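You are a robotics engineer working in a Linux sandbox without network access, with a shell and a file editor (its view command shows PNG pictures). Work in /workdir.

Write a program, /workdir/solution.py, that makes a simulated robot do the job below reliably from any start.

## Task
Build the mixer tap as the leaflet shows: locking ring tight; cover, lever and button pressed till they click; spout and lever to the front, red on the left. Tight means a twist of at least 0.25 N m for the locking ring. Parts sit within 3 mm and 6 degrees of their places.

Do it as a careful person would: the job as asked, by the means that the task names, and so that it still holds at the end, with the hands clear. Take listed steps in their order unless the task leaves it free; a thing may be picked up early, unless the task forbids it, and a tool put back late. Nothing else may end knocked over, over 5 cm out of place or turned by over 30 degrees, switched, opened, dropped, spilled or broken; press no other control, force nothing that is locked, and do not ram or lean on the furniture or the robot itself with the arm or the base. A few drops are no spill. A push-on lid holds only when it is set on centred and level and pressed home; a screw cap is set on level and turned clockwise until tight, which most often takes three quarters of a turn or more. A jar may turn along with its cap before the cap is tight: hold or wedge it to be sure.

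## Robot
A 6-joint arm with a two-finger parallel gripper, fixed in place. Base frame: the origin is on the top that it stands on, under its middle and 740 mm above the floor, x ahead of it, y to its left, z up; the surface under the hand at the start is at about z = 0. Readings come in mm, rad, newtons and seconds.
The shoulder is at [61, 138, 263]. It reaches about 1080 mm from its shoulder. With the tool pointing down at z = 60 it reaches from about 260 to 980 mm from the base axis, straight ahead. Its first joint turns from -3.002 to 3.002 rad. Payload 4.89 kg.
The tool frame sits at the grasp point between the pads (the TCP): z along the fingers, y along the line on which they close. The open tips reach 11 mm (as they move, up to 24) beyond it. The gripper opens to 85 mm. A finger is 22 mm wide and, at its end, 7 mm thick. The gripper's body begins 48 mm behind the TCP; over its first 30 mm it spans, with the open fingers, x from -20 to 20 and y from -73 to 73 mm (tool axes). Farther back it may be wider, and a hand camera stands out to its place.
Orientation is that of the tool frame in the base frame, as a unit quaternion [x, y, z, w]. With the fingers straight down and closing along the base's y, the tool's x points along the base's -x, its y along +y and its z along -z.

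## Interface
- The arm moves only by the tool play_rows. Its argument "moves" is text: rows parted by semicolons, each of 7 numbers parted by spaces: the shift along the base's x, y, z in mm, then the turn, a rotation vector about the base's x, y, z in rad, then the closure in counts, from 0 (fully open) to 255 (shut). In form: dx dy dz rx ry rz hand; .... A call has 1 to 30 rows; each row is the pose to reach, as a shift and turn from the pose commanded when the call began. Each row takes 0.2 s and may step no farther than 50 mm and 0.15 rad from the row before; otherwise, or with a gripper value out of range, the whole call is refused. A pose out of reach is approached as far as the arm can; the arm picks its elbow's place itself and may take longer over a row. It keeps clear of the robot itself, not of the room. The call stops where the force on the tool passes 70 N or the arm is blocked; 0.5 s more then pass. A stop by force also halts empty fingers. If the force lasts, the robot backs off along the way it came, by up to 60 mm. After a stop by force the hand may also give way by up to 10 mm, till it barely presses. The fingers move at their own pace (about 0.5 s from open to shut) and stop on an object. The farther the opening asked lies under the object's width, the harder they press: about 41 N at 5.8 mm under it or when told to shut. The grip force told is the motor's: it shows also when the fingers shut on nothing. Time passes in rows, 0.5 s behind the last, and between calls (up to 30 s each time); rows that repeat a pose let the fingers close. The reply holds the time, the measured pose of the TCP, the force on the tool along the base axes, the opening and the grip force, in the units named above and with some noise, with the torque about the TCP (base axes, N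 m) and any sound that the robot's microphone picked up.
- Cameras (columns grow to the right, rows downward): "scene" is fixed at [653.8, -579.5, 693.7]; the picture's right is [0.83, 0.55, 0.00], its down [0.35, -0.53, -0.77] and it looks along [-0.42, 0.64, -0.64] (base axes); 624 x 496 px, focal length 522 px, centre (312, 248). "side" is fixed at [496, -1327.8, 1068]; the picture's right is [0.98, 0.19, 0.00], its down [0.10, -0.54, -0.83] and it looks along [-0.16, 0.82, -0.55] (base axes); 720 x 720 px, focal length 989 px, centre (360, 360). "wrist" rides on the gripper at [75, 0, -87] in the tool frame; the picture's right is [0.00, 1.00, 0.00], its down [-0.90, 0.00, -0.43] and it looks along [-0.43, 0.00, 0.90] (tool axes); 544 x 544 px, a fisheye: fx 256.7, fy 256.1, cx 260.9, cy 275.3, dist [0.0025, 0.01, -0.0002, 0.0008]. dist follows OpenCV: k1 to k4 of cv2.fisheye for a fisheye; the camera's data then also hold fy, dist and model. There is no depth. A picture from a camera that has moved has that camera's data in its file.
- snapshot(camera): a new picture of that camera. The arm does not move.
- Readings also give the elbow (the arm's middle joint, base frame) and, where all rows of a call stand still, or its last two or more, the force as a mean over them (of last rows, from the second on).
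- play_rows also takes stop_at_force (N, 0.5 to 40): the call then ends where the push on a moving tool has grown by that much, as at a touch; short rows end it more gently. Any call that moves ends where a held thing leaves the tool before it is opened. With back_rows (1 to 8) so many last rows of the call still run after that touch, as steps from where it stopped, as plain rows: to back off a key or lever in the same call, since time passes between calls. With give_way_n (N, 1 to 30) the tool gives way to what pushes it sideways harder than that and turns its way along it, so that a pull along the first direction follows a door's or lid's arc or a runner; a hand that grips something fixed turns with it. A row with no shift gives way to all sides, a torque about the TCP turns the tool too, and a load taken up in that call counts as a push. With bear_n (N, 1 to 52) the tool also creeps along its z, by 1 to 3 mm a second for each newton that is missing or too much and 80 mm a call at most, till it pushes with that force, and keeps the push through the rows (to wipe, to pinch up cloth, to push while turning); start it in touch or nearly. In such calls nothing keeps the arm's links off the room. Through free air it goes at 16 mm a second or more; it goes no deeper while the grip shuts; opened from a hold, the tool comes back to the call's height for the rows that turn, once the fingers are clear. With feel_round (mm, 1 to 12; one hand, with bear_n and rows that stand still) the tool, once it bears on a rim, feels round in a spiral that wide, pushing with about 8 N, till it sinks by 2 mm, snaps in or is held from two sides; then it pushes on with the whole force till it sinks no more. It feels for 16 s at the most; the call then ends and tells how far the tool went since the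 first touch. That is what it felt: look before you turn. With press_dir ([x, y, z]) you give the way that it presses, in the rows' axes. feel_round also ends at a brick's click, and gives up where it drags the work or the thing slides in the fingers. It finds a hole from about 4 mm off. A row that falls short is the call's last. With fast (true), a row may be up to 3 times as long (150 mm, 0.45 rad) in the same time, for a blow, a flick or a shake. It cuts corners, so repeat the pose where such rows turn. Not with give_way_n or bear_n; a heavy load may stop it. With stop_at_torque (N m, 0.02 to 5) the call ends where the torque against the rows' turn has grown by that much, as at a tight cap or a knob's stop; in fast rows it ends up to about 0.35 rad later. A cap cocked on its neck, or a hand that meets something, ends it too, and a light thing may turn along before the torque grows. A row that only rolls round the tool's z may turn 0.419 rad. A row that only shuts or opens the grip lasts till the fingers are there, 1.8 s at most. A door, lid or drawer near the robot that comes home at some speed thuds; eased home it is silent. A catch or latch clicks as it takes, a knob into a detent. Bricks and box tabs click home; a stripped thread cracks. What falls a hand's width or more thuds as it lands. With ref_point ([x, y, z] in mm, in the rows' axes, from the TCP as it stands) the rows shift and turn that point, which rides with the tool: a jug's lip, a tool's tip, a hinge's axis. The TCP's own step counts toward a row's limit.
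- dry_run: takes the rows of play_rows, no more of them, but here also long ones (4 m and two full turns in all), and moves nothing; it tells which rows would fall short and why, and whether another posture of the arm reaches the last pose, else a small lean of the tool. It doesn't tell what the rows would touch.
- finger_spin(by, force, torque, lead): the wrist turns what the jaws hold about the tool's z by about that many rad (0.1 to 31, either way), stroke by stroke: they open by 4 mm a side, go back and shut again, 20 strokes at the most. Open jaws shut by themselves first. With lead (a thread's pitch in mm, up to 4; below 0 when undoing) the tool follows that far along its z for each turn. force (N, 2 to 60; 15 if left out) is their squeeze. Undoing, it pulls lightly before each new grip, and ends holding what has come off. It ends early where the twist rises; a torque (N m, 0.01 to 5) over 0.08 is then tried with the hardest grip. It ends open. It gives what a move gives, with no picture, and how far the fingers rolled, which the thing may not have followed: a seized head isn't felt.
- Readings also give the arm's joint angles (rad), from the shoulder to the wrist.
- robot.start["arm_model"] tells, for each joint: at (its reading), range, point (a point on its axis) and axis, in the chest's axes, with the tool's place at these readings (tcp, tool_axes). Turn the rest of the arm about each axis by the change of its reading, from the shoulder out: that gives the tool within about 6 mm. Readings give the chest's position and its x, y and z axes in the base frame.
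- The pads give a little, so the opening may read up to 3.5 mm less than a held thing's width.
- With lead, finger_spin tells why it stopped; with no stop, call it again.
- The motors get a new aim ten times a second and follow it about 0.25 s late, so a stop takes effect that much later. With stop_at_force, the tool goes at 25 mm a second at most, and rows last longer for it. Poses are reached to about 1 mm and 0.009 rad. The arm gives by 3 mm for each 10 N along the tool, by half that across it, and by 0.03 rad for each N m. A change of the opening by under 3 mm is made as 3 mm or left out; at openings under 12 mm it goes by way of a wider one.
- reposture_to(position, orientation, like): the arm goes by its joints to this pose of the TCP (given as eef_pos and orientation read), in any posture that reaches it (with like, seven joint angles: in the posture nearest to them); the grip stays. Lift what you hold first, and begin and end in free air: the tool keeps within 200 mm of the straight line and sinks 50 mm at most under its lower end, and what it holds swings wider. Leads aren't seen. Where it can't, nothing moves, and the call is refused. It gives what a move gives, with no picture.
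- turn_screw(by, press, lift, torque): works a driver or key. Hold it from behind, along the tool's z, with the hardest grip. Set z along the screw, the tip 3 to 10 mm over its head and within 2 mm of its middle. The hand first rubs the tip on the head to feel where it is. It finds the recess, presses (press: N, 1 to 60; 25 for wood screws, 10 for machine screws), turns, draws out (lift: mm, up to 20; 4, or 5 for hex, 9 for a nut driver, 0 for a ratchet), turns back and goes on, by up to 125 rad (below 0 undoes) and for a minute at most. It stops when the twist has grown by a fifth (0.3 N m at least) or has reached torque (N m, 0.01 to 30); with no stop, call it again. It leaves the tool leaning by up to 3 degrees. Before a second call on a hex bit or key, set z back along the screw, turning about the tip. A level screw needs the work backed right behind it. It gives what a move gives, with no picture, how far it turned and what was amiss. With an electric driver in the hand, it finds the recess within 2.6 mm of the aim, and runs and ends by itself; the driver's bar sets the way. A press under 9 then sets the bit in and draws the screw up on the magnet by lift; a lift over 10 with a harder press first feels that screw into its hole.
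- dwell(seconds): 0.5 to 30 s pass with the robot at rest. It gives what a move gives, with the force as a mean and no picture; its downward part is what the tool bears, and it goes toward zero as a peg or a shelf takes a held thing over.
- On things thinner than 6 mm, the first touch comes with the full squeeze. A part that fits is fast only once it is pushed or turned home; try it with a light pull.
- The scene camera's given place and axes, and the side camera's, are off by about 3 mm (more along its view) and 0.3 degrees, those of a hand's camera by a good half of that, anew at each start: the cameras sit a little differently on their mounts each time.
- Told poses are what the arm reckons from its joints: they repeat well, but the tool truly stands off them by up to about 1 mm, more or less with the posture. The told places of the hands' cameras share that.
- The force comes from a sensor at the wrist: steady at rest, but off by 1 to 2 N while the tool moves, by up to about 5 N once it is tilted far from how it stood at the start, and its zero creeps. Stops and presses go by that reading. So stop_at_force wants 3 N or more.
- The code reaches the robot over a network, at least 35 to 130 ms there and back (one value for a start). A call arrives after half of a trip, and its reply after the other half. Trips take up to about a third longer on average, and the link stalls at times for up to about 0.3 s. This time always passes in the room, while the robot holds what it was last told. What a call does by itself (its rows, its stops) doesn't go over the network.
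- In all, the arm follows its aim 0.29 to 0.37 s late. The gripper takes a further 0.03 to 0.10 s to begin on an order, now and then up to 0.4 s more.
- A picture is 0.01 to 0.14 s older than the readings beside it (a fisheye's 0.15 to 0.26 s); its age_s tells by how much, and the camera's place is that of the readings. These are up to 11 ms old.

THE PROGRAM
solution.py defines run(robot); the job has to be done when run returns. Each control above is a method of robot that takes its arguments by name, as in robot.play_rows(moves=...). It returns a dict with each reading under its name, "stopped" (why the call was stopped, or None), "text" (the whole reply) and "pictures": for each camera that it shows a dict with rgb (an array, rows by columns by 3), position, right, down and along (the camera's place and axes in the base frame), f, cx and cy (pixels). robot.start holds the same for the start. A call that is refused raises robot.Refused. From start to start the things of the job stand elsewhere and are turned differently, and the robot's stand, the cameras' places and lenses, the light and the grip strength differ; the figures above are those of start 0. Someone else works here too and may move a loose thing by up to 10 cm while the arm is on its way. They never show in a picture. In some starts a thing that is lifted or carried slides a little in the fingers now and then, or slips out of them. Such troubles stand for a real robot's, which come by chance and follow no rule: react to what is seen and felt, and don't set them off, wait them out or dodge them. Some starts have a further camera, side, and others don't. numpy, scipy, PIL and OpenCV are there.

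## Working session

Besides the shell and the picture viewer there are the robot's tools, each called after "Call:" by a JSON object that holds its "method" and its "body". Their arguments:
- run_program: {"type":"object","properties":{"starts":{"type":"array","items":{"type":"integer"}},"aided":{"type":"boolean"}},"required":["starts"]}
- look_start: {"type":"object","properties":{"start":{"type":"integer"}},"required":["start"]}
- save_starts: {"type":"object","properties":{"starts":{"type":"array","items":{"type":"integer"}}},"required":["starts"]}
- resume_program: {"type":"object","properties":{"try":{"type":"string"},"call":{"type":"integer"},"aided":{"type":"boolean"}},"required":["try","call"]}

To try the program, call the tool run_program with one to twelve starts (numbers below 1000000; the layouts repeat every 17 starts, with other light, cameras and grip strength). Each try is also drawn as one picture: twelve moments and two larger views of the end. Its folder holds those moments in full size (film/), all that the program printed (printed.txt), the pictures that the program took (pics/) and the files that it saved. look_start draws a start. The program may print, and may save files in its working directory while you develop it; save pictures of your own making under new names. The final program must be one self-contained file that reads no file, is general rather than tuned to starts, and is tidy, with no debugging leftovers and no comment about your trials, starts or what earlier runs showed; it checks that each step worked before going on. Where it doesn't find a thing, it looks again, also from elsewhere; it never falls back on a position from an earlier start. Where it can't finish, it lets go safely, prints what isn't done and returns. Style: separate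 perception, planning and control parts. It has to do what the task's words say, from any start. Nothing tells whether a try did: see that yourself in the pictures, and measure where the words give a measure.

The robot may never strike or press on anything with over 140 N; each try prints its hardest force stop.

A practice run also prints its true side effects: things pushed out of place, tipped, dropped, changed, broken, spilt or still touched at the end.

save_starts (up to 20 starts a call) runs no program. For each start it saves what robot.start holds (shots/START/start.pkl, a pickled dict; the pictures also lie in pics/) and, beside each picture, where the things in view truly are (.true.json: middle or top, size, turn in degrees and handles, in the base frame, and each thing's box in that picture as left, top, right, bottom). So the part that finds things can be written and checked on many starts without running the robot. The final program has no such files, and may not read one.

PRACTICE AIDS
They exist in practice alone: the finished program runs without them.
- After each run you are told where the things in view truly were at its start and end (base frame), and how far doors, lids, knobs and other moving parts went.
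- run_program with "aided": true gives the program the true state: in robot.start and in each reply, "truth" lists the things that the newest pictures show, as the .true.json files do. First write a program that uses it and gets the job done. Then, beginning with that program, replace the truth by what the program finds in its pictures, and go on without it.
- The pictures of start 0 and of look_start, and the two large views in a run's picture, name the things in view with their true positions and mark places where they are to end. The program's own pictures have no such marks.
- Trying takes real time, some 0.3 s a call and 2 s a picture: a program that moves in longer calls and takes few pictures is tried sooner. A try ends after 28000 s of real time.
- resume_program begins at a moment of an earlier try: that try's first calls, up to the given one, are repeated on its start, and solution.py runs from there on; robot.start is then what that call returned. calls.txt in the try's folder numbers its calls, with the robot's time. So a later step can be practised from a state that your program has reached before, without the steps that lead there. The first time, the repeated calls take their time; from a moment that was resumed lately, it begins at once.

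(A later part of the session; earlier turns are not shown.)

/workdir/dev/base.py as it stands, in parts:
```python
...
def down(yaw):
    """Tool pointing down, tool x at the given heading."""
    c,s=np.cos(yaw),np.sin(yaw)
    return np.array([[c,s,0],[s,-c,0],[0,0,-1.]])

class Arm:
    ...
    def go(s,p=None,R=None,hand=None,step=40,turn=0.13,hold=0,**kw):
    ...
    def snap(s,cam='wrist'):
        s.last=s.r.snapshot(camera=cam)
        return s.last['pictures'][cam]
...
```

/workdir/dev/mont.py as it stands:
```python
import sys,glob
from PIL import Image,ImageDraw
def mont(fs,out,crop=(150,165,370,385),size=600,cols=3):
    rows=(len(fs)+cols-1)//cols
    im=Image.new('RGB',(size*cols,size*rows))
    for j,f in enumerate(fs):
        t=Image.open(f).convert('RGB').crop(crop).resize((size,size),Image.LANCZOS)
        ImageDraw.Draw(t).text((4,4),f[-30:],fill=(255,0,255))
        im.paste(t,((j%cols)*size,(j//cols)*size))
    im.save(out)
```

View /workdir/pics/cl0.png

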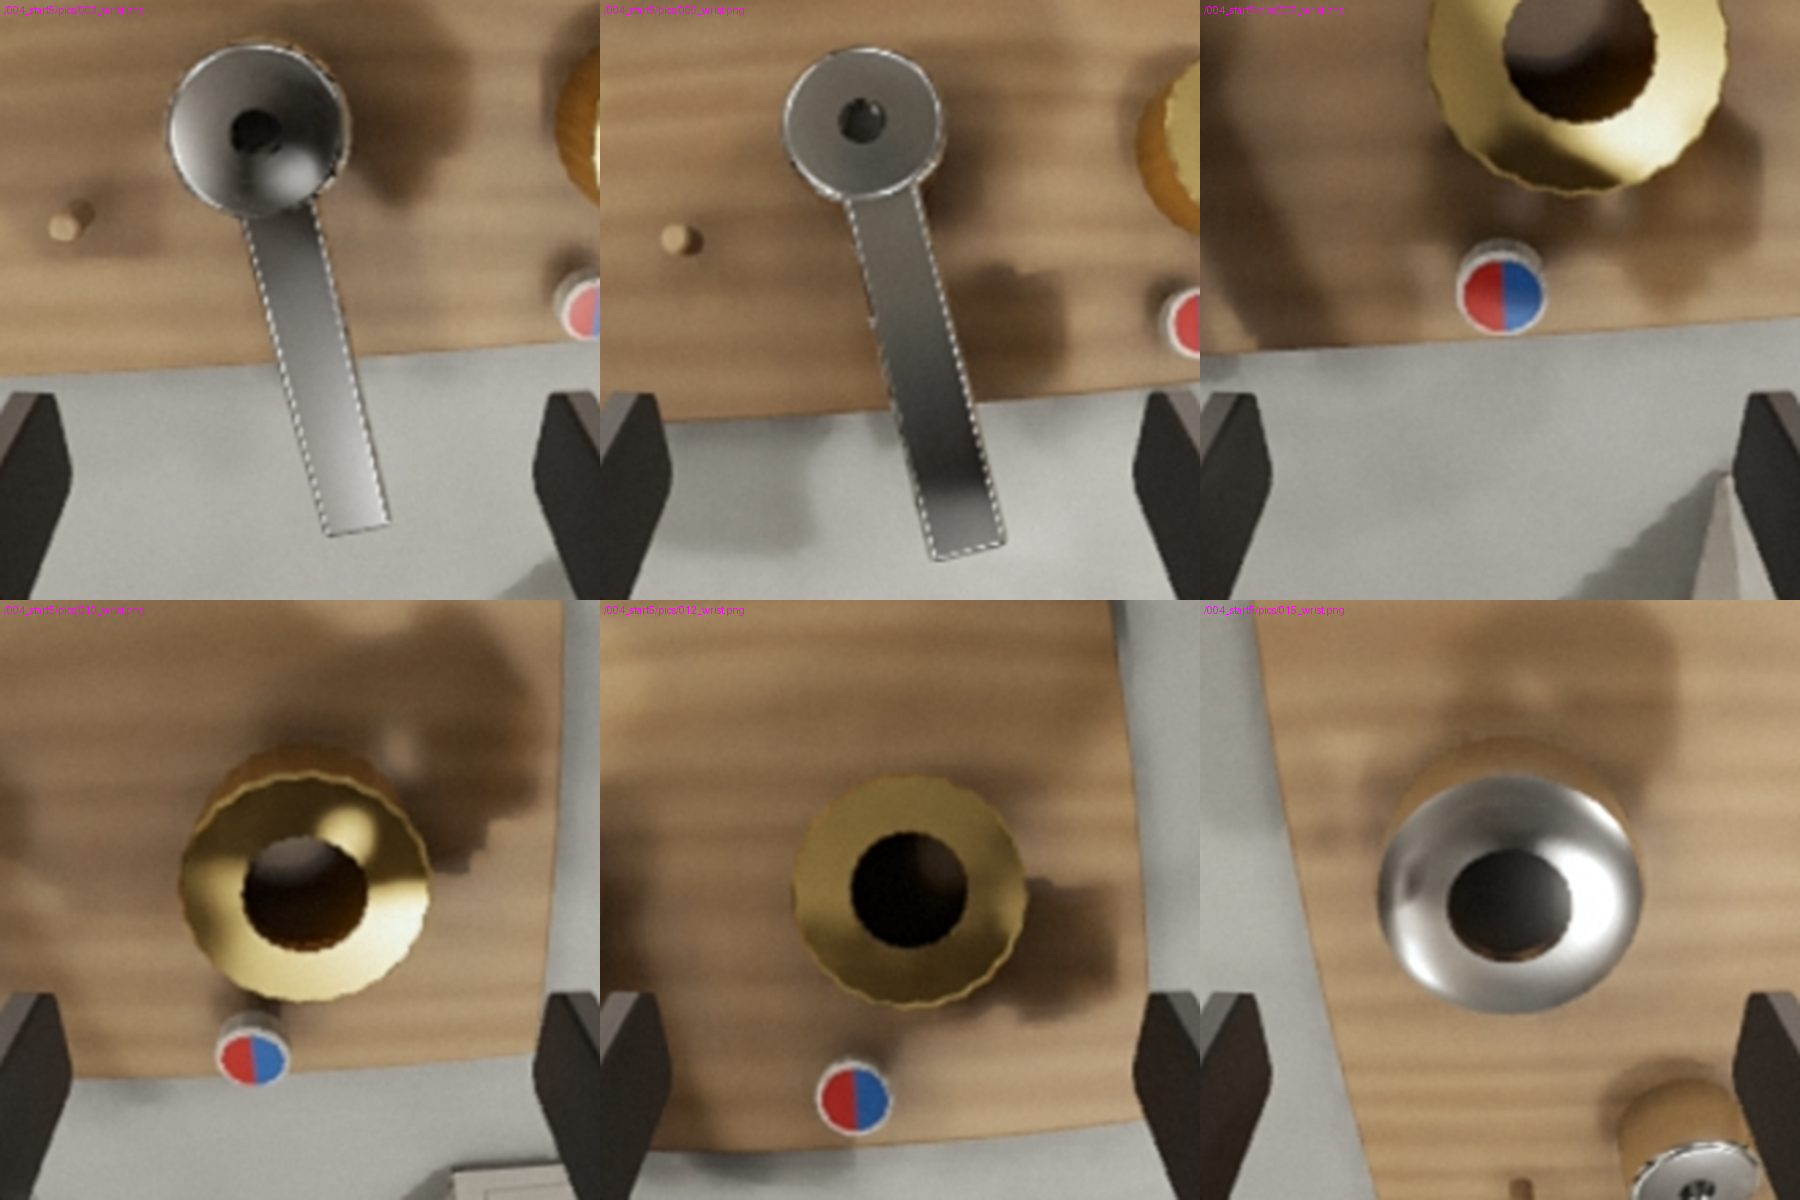

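View /workdir/pics/cl1.png

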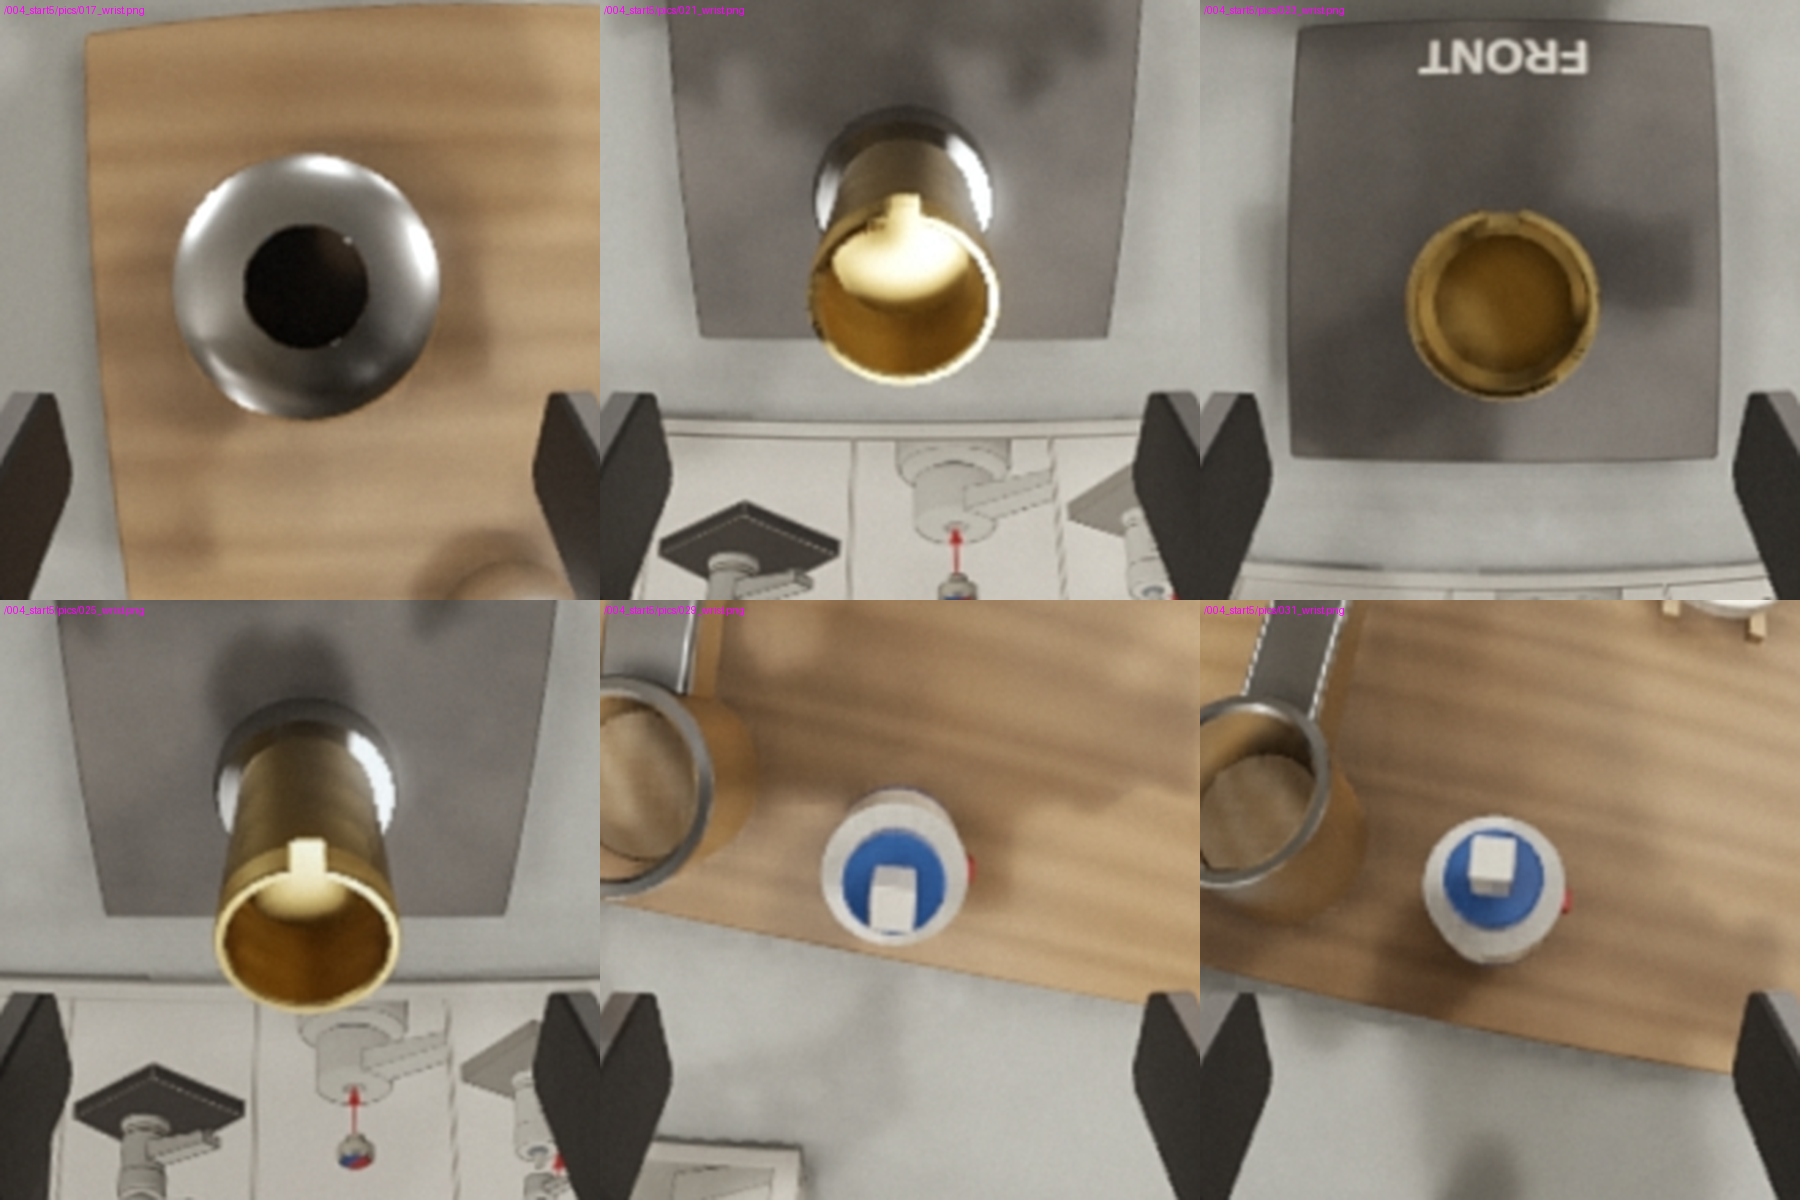

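View /workdir/pics/cl2.png

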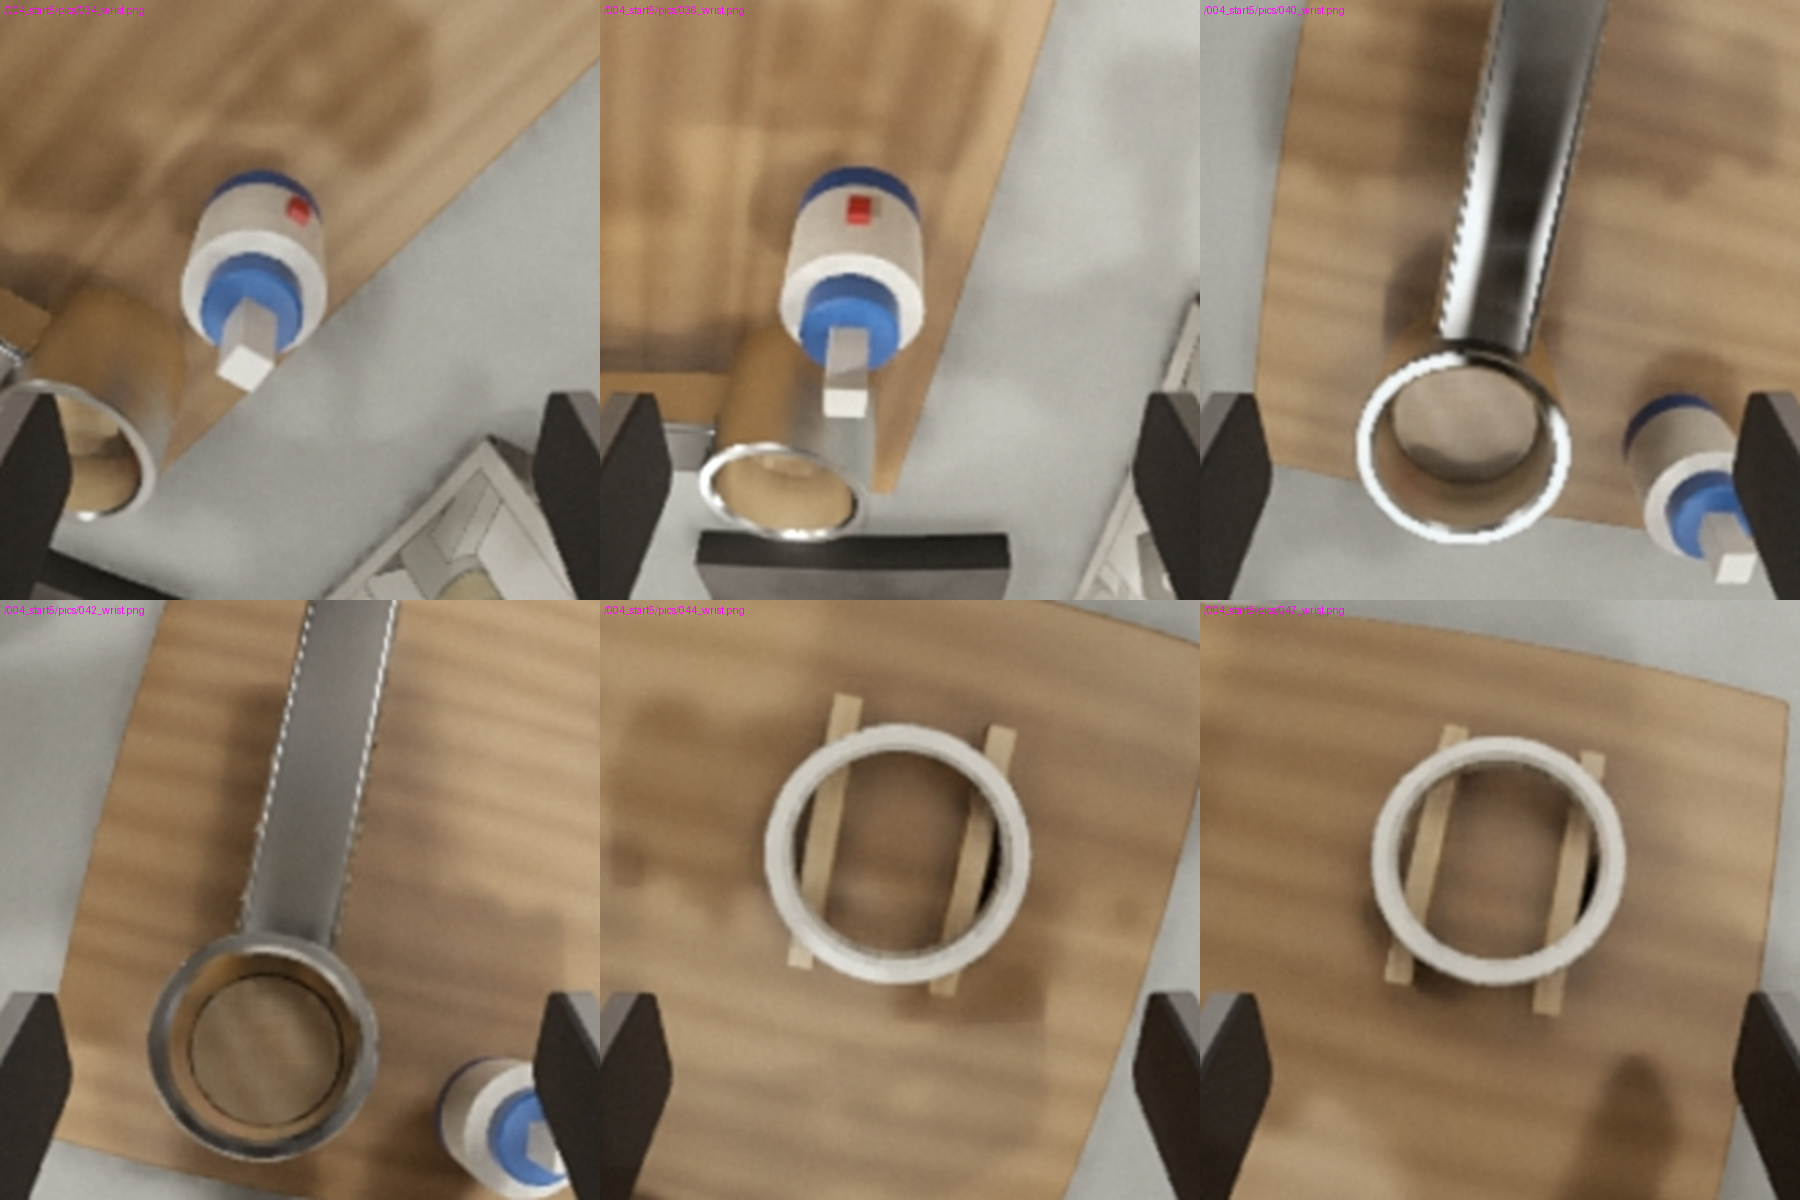

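```bash
cd /workdir; cat > dev/cam.py <<'EOF'
import numpy as np, json, cv2, glob
from PIL import Image
def loadpic(f):
    d=json.load(open(f.replace('.png','.json')))
    d={k:(np.array(v) if isinstance(v,list) else v) for k,v in d.items()}
    d['rgb']=np.array(Image.open(f).convert('RGB'))
    return d
class Cam:
    def __init__(s,d):
        s.d=d; s.rgb=d['rgb']; s.p=np.array(d['position'],float)
        R=np.array([d['right'],d['down'],d['along']],float).T
        u,_,v=np.linalg.svd(R); s.R=u@v
        s.f=np.array([d['f'],d.get('fy',d['f'])]); s.c=np.array([d['cx'],d['cy']]); s.k=d.get('dist') if d.get('model')=='fisheye' else None
    def proj(s,P):
        q=(np.asarray(P,float)-s.p)@s.R
        if s.k is None: return q[...,:2]/q[...,2:]*s.f+s.c
        r=np.hypot(q[...,0],q[...,1])+1e-9; t=np.arctan2(r,q[...,2]); k=s.k;t2=t*t
        td=t*(1+t2*(k[0]+t2*(k[1]+t2*(k[2]+t2*k[3]))))
        return q[...,:2]*(td/r)[...,None]*s.f+s.c
    def ray(s,uv):
        m=(np.asarray(uv,float)-s.c)/s.f
        if s.k is None: q=np.concatenate([m,np.ones(m.shape[:-1]+(1,))],-1)
        else:
            td=np.linalg.norm(m,axis=-1)+1e-12;t=td.copy();k=s.k
            for _ in range(6):
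                t2=t*t;t=td/(1+t2*(k[0]+t2*(k[1]+t2*(k[2]+t2*k[3]))))
            q=np.concatenate([m*(np.sin(t)/td)[...,None],np.cos(t)[...,None]],-1)
        q=q@s.R.T
        return q/np.linalg.norm(q,axis=-1,keepdims=True)
    def hit(s,uv,z):
        r=s.ray(uv); return s.p+r*((z-s.p[2])/r[...,2])[...,None]
    def plane(s,o,ex,ey,half,res):
        g=np.arange(-half,half+1e-6,res)
        P=np.array(o)+g[None,:,None]*np.array(ex)+g[:,None,None]*np.array(ey)
        uv=s.proj(P).astype(np.float32)
        return cv2.remap(s.rgb,uv[...,0],uv[...,1],cv2.INTER_CUBIC)
    def top(s,x,y,z,half,res):
        return s.plane([x,y,z],[1,0,0],[0,-1,0],half,res)
def grid(im,half,res,step=10):
    im=im.copy();n=im.shape[0]
    for k in np.arange(-(half//step)*step,half+1,step):
        i=int(round((k+half)/res))
        if 0<=i<n:
            im[i,::4]=(0,255,255) if k else (255,0,255); im[::4,i]=(0,255,255) if k else (255,0,255)
            cv2.putText(im,str(int(k)),(i+2,12),0,0.4,(255,255,0),1);cv2.putText(im,str(int(-k)),(2,i-2),0,0.4,(255,255,0),1)
    return im
def tile(ims,cols,out):
    h=max(i.shape[0] for i in ims);w=max(i.shape[1] for i in ims);rows=(len(ims)+cols-1)//cols
    o=np.zeros((rows*h,cols*w,3),np.uint8)
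    for j,i in enumerate(ims): o[j//cols*h:j//cols*h+i.shape[0],j%cols*w:j%cols*w+i.shape[1]]=i
    Image.fromarray(o).save(out)
EOF
python3 -c "
import sys;sys.path.insert(0,'dev')
from cam import *
ims=[]
for i in (1,5,8,10,15,7):
    c=Cam(loadpic(f'shots/{i}/pics/000_scene.png'))
    ims.append(grid(c.top(0,0,100,300,1),300,1,50))
tile(ims,3,'pics/t.png')
"
```

```text
(no output)
```

View /workdir/pics/t.png

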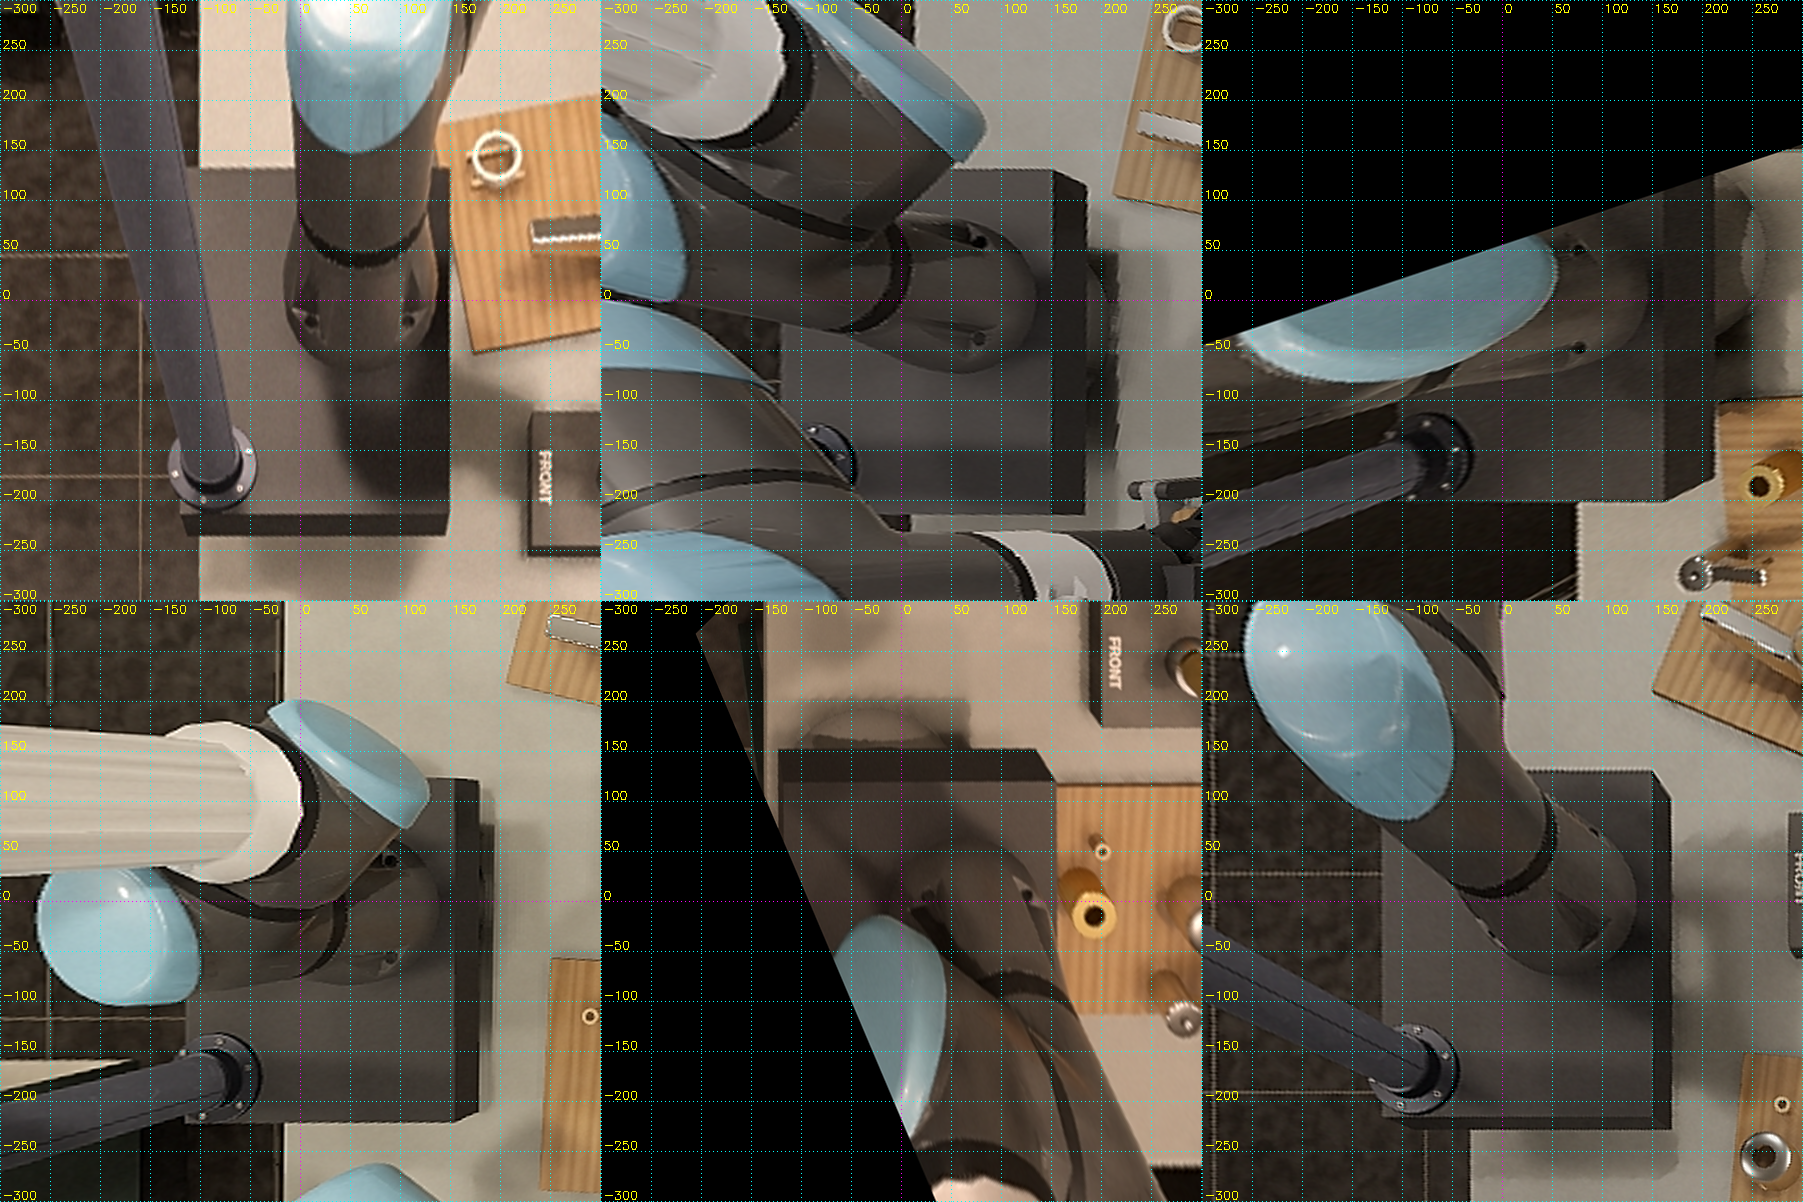

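```bash
cd /workdir; 
cat dev/base.py > solution.py; cat >> solution.py <<'EOF'

def run(robot):
    a=Arm(robot)
    a.go([400,-260,300])
    def around(x,y,z,yaws):
        for w in yaws:
            cur=np.arctan2(a.R[1,0],a.R[0,0])%(2*np.pi)
            w=np.radians(w)
            if abs(w-cur)>2.5: a.go([x,y,z],down((w+cur)/2),turn=0.14)
            a.go([x,y,z],down(w),hold=1,turn=0.14)
            print(x,y,z,w,a.last['eef_pos'],a.last['orientation'],a.last['joint angles'])
            a.snap()
    def up(z=200):
        a.go([a.p[0],a.p[1],z])
    def over(x,y,z=200):
        a.go([x,y,z])
    over(350,-20)
    around(350,-20,135,[180,90,30,270,330])
    around(350,-20,190,[270,180,90])
    around(310,-20,190,[180])
    for h in (60,100,150,200,255,0):
        a.go(hand=h,hold=3); print(h,a.last['grip_width'],a.last['gripper_force']); a.snap(); a.snap('side')
    over(343,247); around(343,247,110,[180,270,90]); up()
    over(320,178); around(320,178,100,[90,180,270]); up()
    over(214,328); around(214,328,70,[270,180,90]); up()
    over(346,-258); around(346,-258,80,[90,180,270]); up()
    over(394,-270); around(394,-270,70,[270,180,90]); up()
    over(346,-357); around(346,-357,85,[90,180,270]); up()
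    over(255,-411); around(255,-411,80,[270,180,90]); up()
    a.go([400,-200,200],down(np.pi))
    for t in ([236,-90,40],[236,-90,100],[220,-60,40],[220,-60,200],[148,-252,40],[148,-252,100],[238,-214,30],[-10,345,35],[848,-214,35],[231,856,35],[231,856,250]):
        d=np.array(t)-a.p
        print(t,robot.dry_run(moves='%f %f %f 0 0 0 0'%tuple(d))['text'])
EOF
```

```text
(no output)
```

Call:
{"method": "run_program", "body": {"starts": [5]}}

```text
start 5: the program ran to its end; ended at 133 s after 108 calls; force stops 0; side effects: none; picture: runs/005_start5/film.png
truly, at the start (base frame, mm): slip ring middle [214.0, 328.0, 19.0], turned -101.0 degrees; swivel spout middle [270.0, 188.0, 35.0], turned -101.0 degrees; ceramic cartridge middle [343.0, 247.0, 44.0], turned 175.0 degrees; locking ring middle [346.0, -258.0, 21.0], turned -86.0 degrees; dome cover middle [255.0, -411.0, 23.0], turned -14.0 degrees; tap lever middle [385.0, -347.0, 30.0], turned 104.0 degrees; index button middle [394.0, -270.0, 16.0], turned 93.0 degrees; lever board middle [296.0, -331.0, 11.0], turned -86.0 degrees; leaflet middle [552.0, 0.0, 133.0], turned -90.0 degrees; tap body middle [331.0, -20.0, 53.0], turned -90.0 degrees
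truly, at the end (base frame, mm): slip ring middle [214.0, 328.0, 19.0], turned -101.0 degrees; swivel spout middle [270.0, 188.0, 35.0], turned -101.0 degrees; ceramic cartridge middle [343.0, 247.0, 44.0], turned 175.0 degrees; locking ring middle [346.0, -258.0, 21.0], turned -86.0 degrees; dome cover middle [255.0, -411.0, 23.0], turned -14.0 degrees; tap lever middle [385.0, -347.0, 30.0], turned 104.0 degrees; index button middle [394.0, -270.0, 16.0], turned 93.0 degrees; lever board middle [296.0, -331.0, 11.0], turned -86.0 degrees; tap body middle [331.0, -20.0, 53.0], turned -90.0 degrees; leaflet middle [552.0, 0.0, 133.0], turned -90.0 degrees
 2.281, 2.615, 1.569, 0.475]
346 -357 85 3.141592653589793 [346.2, -356.4, 84.3] [0.051, 0.999, 0.003, 0.002] [-1.196, 0.332, 0.0, 2.278, 2.608, 1.564, -1.091]
346 -357 85 4.71238898038469 [346.4, -356.2, 84.4] [-0.672, 0.741, 0.0, 0.002] [-1.192, 0.332, 0.0, 2.278, 2.608, 1.569, -2.665]
255 -411 80 4.71238898038469 [255.7, -409.5, 80.4] [-0.671, 0.741, 0.001, -0.001] [-1.424, 0.339, 0.0, 2.29, 2.628, 1.574, -2.896]
255 -411 80 3.141592653589793 [255.1, -410.2, 80.1] [0.05, 0.999, 0.001, -0.001] [-1.426, 0.34, 0.0, 2.286, 2.625, 1.573, -1.326]
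255 -411 80 1.5707963267948966 [255.7, -410.4, 79.4] [0.743, 0.67, 0.001, -0.001] [-1.426, 0.342, 0.0, 2.286, 2.625, 1.569, 0.248]
[236, -90, 40] would fall short: row 1 (row 1: the arm would meet the robot's body; short by 89.0 mm and 0.0 rad; another posture of the arm reaches the last pose)
[236, -90, 100] would fall short: row 1 (row 1: the arm would meet the robot's body; short by 58.0 mm and 0.0 rad; another posture of the arm reaches the last pose)
[220, -60, 40] would fall short: row 1 (row 1: the arm would meet the robot's body; short by 115.0 mm and 0.0 rad; no clear posture reaches the last pose from here; it does with the tool turned by [0.035, 0.262, 0.0] rad about the base axes)
[220, -60, 200] would fall short: row 1 (row 1: the arm would meet the robot's body; short by 36.0 mm and 0.0 rad; no clear posture reaches the last pose from here; it does with the tool turned by [-0.157, 0.209, 0.0] rad about the base axes)
[148, -252, 40] would fall short: row 1 (row 1: the arm would meet the robot's body; short by 46.0 mm and 0.0 rad; no clear posture reaches the last pose from here; it does with the tool turned by [0.052, 0.524, 0.0] rad about the base axes)
[148, -252, 100] would fall short: row 1 (row 1: the arm would meet the robot's body; short by 12.0 mm and 0.0 rad; no clear posture reaches the last pose from here; it does with the tool turned by [0.401, 0.332, 0.0] rad about the base axes)
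[238, -214, 30] would fall short: row 1 (row 1: the arm would meet the robot's body; short by 9.0 mm and 0.0 rad; no clear posture reaches the last pose from here; it does with the tool turned by [-0.262, 0.035, 0.0] rad about the base axes)
[-10, 345, 35] would fall short: row 1 (row 1: the arm would meet the robot's body; short by 498.0 mm and 0.0 rad; another posture of the arm reaches the last pose)
[848, -214, 35] every row is in reach
[231, 856, 35] every row is in reach
[231, 856, 250] every row is in reach
```

```bash
cd /workdir; cat runs/005_start5/printed.txt | head -40; ls runs/005_start5/pics/*.png | xargs -n1 basename | tr '\n' ' '
```

```text
350 -20 135 3.141592653589793 [349.5, -20.1, 135.2] [0.0, 1.0, 0.001, 0.0] [-0.55, -0.225, 0.0, 2.667, 2.44, 1.569, -0.552]
350 -20 135 1.5707963267948966 [350.0, -20.3, 134.8] [0.706, 0.708, 0.0, -0.001] [-0.55, -0.22, 0.0, 2.665, 2.442, 1.571, 1.021]
350 -20 135 0.5235987755982988 [350.1, -20.3, 134.6] [0.966, 0.26, -0.001, -0.003] [-0.552, -0.22, 0.0, 2.665, 2.442, 1.569, 2.065]
350 -20 135 4.71238898038469 [350.2, -19.9, 134.5] [0.707, -0.707, -0.002, -0.001] [-0.55, -0.22, 0.0, 2.665, 2.443, 1.569, -2.121]
350 -20 135 5.759586531581287 [350.2, -19.0, 135.2] [0.952, -0.307, -0.001, 0.001] [-0.543, -0.22, 0.0, 2.663, 2.442, 1.573, -3.06]
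350 -20 190 4.71238898038469 [350.3, -19.0, 189.5] [-0.671, 0.741, -0.001, 0.0] [-0.543, -0.398, 0.0, 2.574, 2.18, 1.571, -2.014]
350 -20 190 3.141592653589793 [350.2, -19.1, 189.2] [0.049, 0.999, 0.001, 0.001] [-0.546, -0.398, 0.0, 2.574, 2.18, 1.569, -0.447]
350 -20 190 1.5707963267948966 [350.4, -19.3, 189.5] [0.743, 0.669, -0.001, 0.001] [-0.543, -0.394, 0.0, 2.573, 2.178, 1.573, 1.133]
310 -20 190 3.141592653589793 [310.8, -19.1, 190.1] [0.053, 0.999, 0.002, 0.002] [-0.642, -0.579, 0.0, 2.646, 2.068, 1.567, -0.538]
60 65.2 0.0
100 52.1 0.2
150 35.3 0.2
200 17.9 0.1
255 0.0 29.6
0 85.1 0.0
343 247 110 3.141592653589793 [343.3, 248.0, 110.2] [0.049, 0.999, 0.001, 0.001] [0.354, 0.106, 0.0, 2.482, 2.592, 1.569, 0.452]
343 247 110 4.71238898038469 [343.1, 248.1, 109.9] [-0.672, 0.741, 0.001, -0.002] [0.356, 0.108, 0.0, 2.478, 2.583, 1.571, -1.119]
343 247 110 1.5707963267948966 [343.4, 248.1, 109.2] [0.742, 0.67, 0.001, 0.002] [0.358, 0.11, 0.0, 2.48, 2.592, 1.574, 2.03]
320 178 100 1.5707963267948966 [320.4, 178.6, 99.9] [0.741, 0.671, 0.001, 0.002] [0.166, 0.005, 0.0, 2.649, 2.656, 1.574, 1.836]
320 178 100 3.141592653589793 [320.4, 178.8, 99.8] [0.051, 0.999, 0.0, 0.002] [0.164, 0.005, 0.0, 2.649, 2.658, 1.573, 0.269]
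320 178 100 4.71238898038469 [320.4, 179.1, 99.4] [-0.67, 0.742, 0.001, 0.001] [0.164, 0.007, 0.0, 2.648, 2.655, 1.569, -1.307]
214 328 70 4.71238898038469 [214.4, 328.2, 70.1] [-0.67, 0.742, 0.001, -0.001] [0.752, 0.223, 0.0, 2.545, 2.768, 1.571, -0.717]
214 328 70 3.141592653589793 [214.4, 329.0, 69.7] [0.051, 0.999, 0.0, 0.0] [0.754, 0.227, 0.0, 2.543, 2.77, 1.571, 0.857]
214 328 70 1.5707963267948966 [214.4, 328.9, 69.4] [0.743, 0.67, 0.0, 0.003] [0.757, 0.229, 0.0, 2.543, 2.77, 1.576, 2.431]
346 -258 80 1.5707963267948966 [346.4, -257.1, 80.1] [0.742, 0.67, 0.002, 0.001] [-1.089, 0.225, 0.0, 2.48, 2.707, 1.567, 0.583]
346 -258 80 3.141592653589793 [346.5, -256.9, 79.7] [0.051, 0.999, 0.001, 0.001] [-1.089, 0.227, 0.0, 2.48, 2.707, 1.567, -0.988]
346 -258 80 4.71238898038469 [346.5, -257.1, 80.0] [-0.672, 0.741, 0.002, 0.001] [-1.087, 0.227, 0.0, 2.477, 2.698, 1.571, -2.56]
394 -270 70 4.71238898038469 [394.7, -269.2, 70.0] [-0.671, 0.741, 0.0, 0.0] [-0.995, 0.33, 0.0, 2.361, 2.691, 1.571, -2.466]
394 -270 70 3.141592653589793 [394.7, -269.2, 69.8] [0.049, 0.999, 0.0, 0.0] [-0.995, 0.33, 0.0, 2.361, 2.693, 1.571, -0.897]
394 -270 70 1.5707963267948966 [394.7, -269.2, 69.6] [0.741, 0.672, 0.0, 0.001] [-0.995, 0.332, 0.0, 2.363, 2.697, 1.569, 0.674]
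346 -357 85 1.5707963267948966 [346.1, -356.4, 84.5] [0.741, 0.672, 0.001, 0.001] [-1.192, 0.332, 0.0, 2.281, 2.615, 1.569, 0.475]
346 -357 85 3.141592653589793 [346.2, -356.4, 84.3] [0.051, 0.999, 0.003, 0.002] [-1.196, 0.332, 0.0, 2.278, 2.608, 1.564, -1.091]
346 -357 85 4.71238898038469 [346.4, -356.2, 84.4] [-0.672, 0.741, 0.0, 0.002] [-1.192, 0.332, 0.0, 2.278, 2.608, 1.569, -2.665]
255 -411 80 4.71238898038469 [255.7, -409.5, 80.4] [-0.671, 0.741, 0.001, -0.001] [-1.424, 0.339, 0.0, 2.29, 2.628, 1.574, -2.896]
255 -411 80 3.141592653589793 [255.1, -410.2, 80.1] [0.05, 0.999, 0.001, -0.001] [-1.426, 0.34, 0.0, 2.286, 2.625, 1.573, -1.326]
255 -411 80 1.5707963267948966 [255.7, -410.4, 79.4] [0.743, 0.67, 0.001, -0.001] [-1.426, 0.342, 0.0, 2.286, 2.625, 1.569, 0.248]
[236, -90, 40] would fall short: row 1 (row 1: the arm would meet the robot's body; short by 89.0 mm and 0.0 rad; another posture of the arm reaches the last pose)
[236, -90, 100] would fall short: row 1 (row 1: the arm would meet the robot's body; short by 58.0 mm and 0.0 rad; another posture of the arm reaches the last pose)
[220, -60, 40] would fall short: row 1 (row 1: the arm would meet the robot's body; short by 115.0 mm and 0.0 rad; no clear posture reaches the last pose from here; it does with the tool turned by [0.035, 0.262, 0.0] rad about the base axes)
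[220, -60, 200] would fall short: row 1 (row 1: the arm would meet the robot's body; short by 36.0 mm and 0.0 rad; no clear posture reaches the last pose from here; it does with the tool turned by [-0.157, 0.209, 0.0] rad about the base axes)
000_scene.png 000_side.png 000_wrist.png 004_wrist.png 007_wrist.png 009_wrist.png 013_wrist.png 016_wrist.png 018_wrist.png 021_wrist.png 023_wrist.png 026_wrist.png 028_wrist.png 029_side.png 031_wrist.png 032_side.png 035_wrist.png 036_side.png 038_wrist.png 039_side.png 041_wrist.png 042_side.png 045_wrist.png 046_side.png 049_wrist.png 052_wrist.png 056_wrist.png 060_wrist.png 063_wrist.png 065_wrist.png 070_wrist.png 073_wrist.png 075_wrist.png 080_wrist.png 082_wrist.png 085_wrist.png 089_wrist.png 092_wrist.png 094_wrist.png 099_wrist.png 101_wrist.png 104_wrist.png 108_wrist.png 111_wrist.png 113_wrist.png 
```

```bash
cd /workdir; python3 -c "
import sys;sys.path.insert(0,'dev')
from cam import *
from mont import *
P='runs/005_start5/pics/%03d_wrist.png'
mont([P%i for i in (4,7,9,28,31,35,38,41,45)],'pics/t.png',crop=(100,140,420,460),size=600)
ims=[]
for i in (29,35+1,39,42): 
    c=Cam(loadpic('runs/005_start5/pics/%03d_side.png'%i)); ims.append(grid(c.plane([310,-20,240],[1,0,0],[0,0,1],120,0.4),120,0.4,20))
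tile(ims[:3],3,'pics/t2.png')
"
```

```text
(no output)
```

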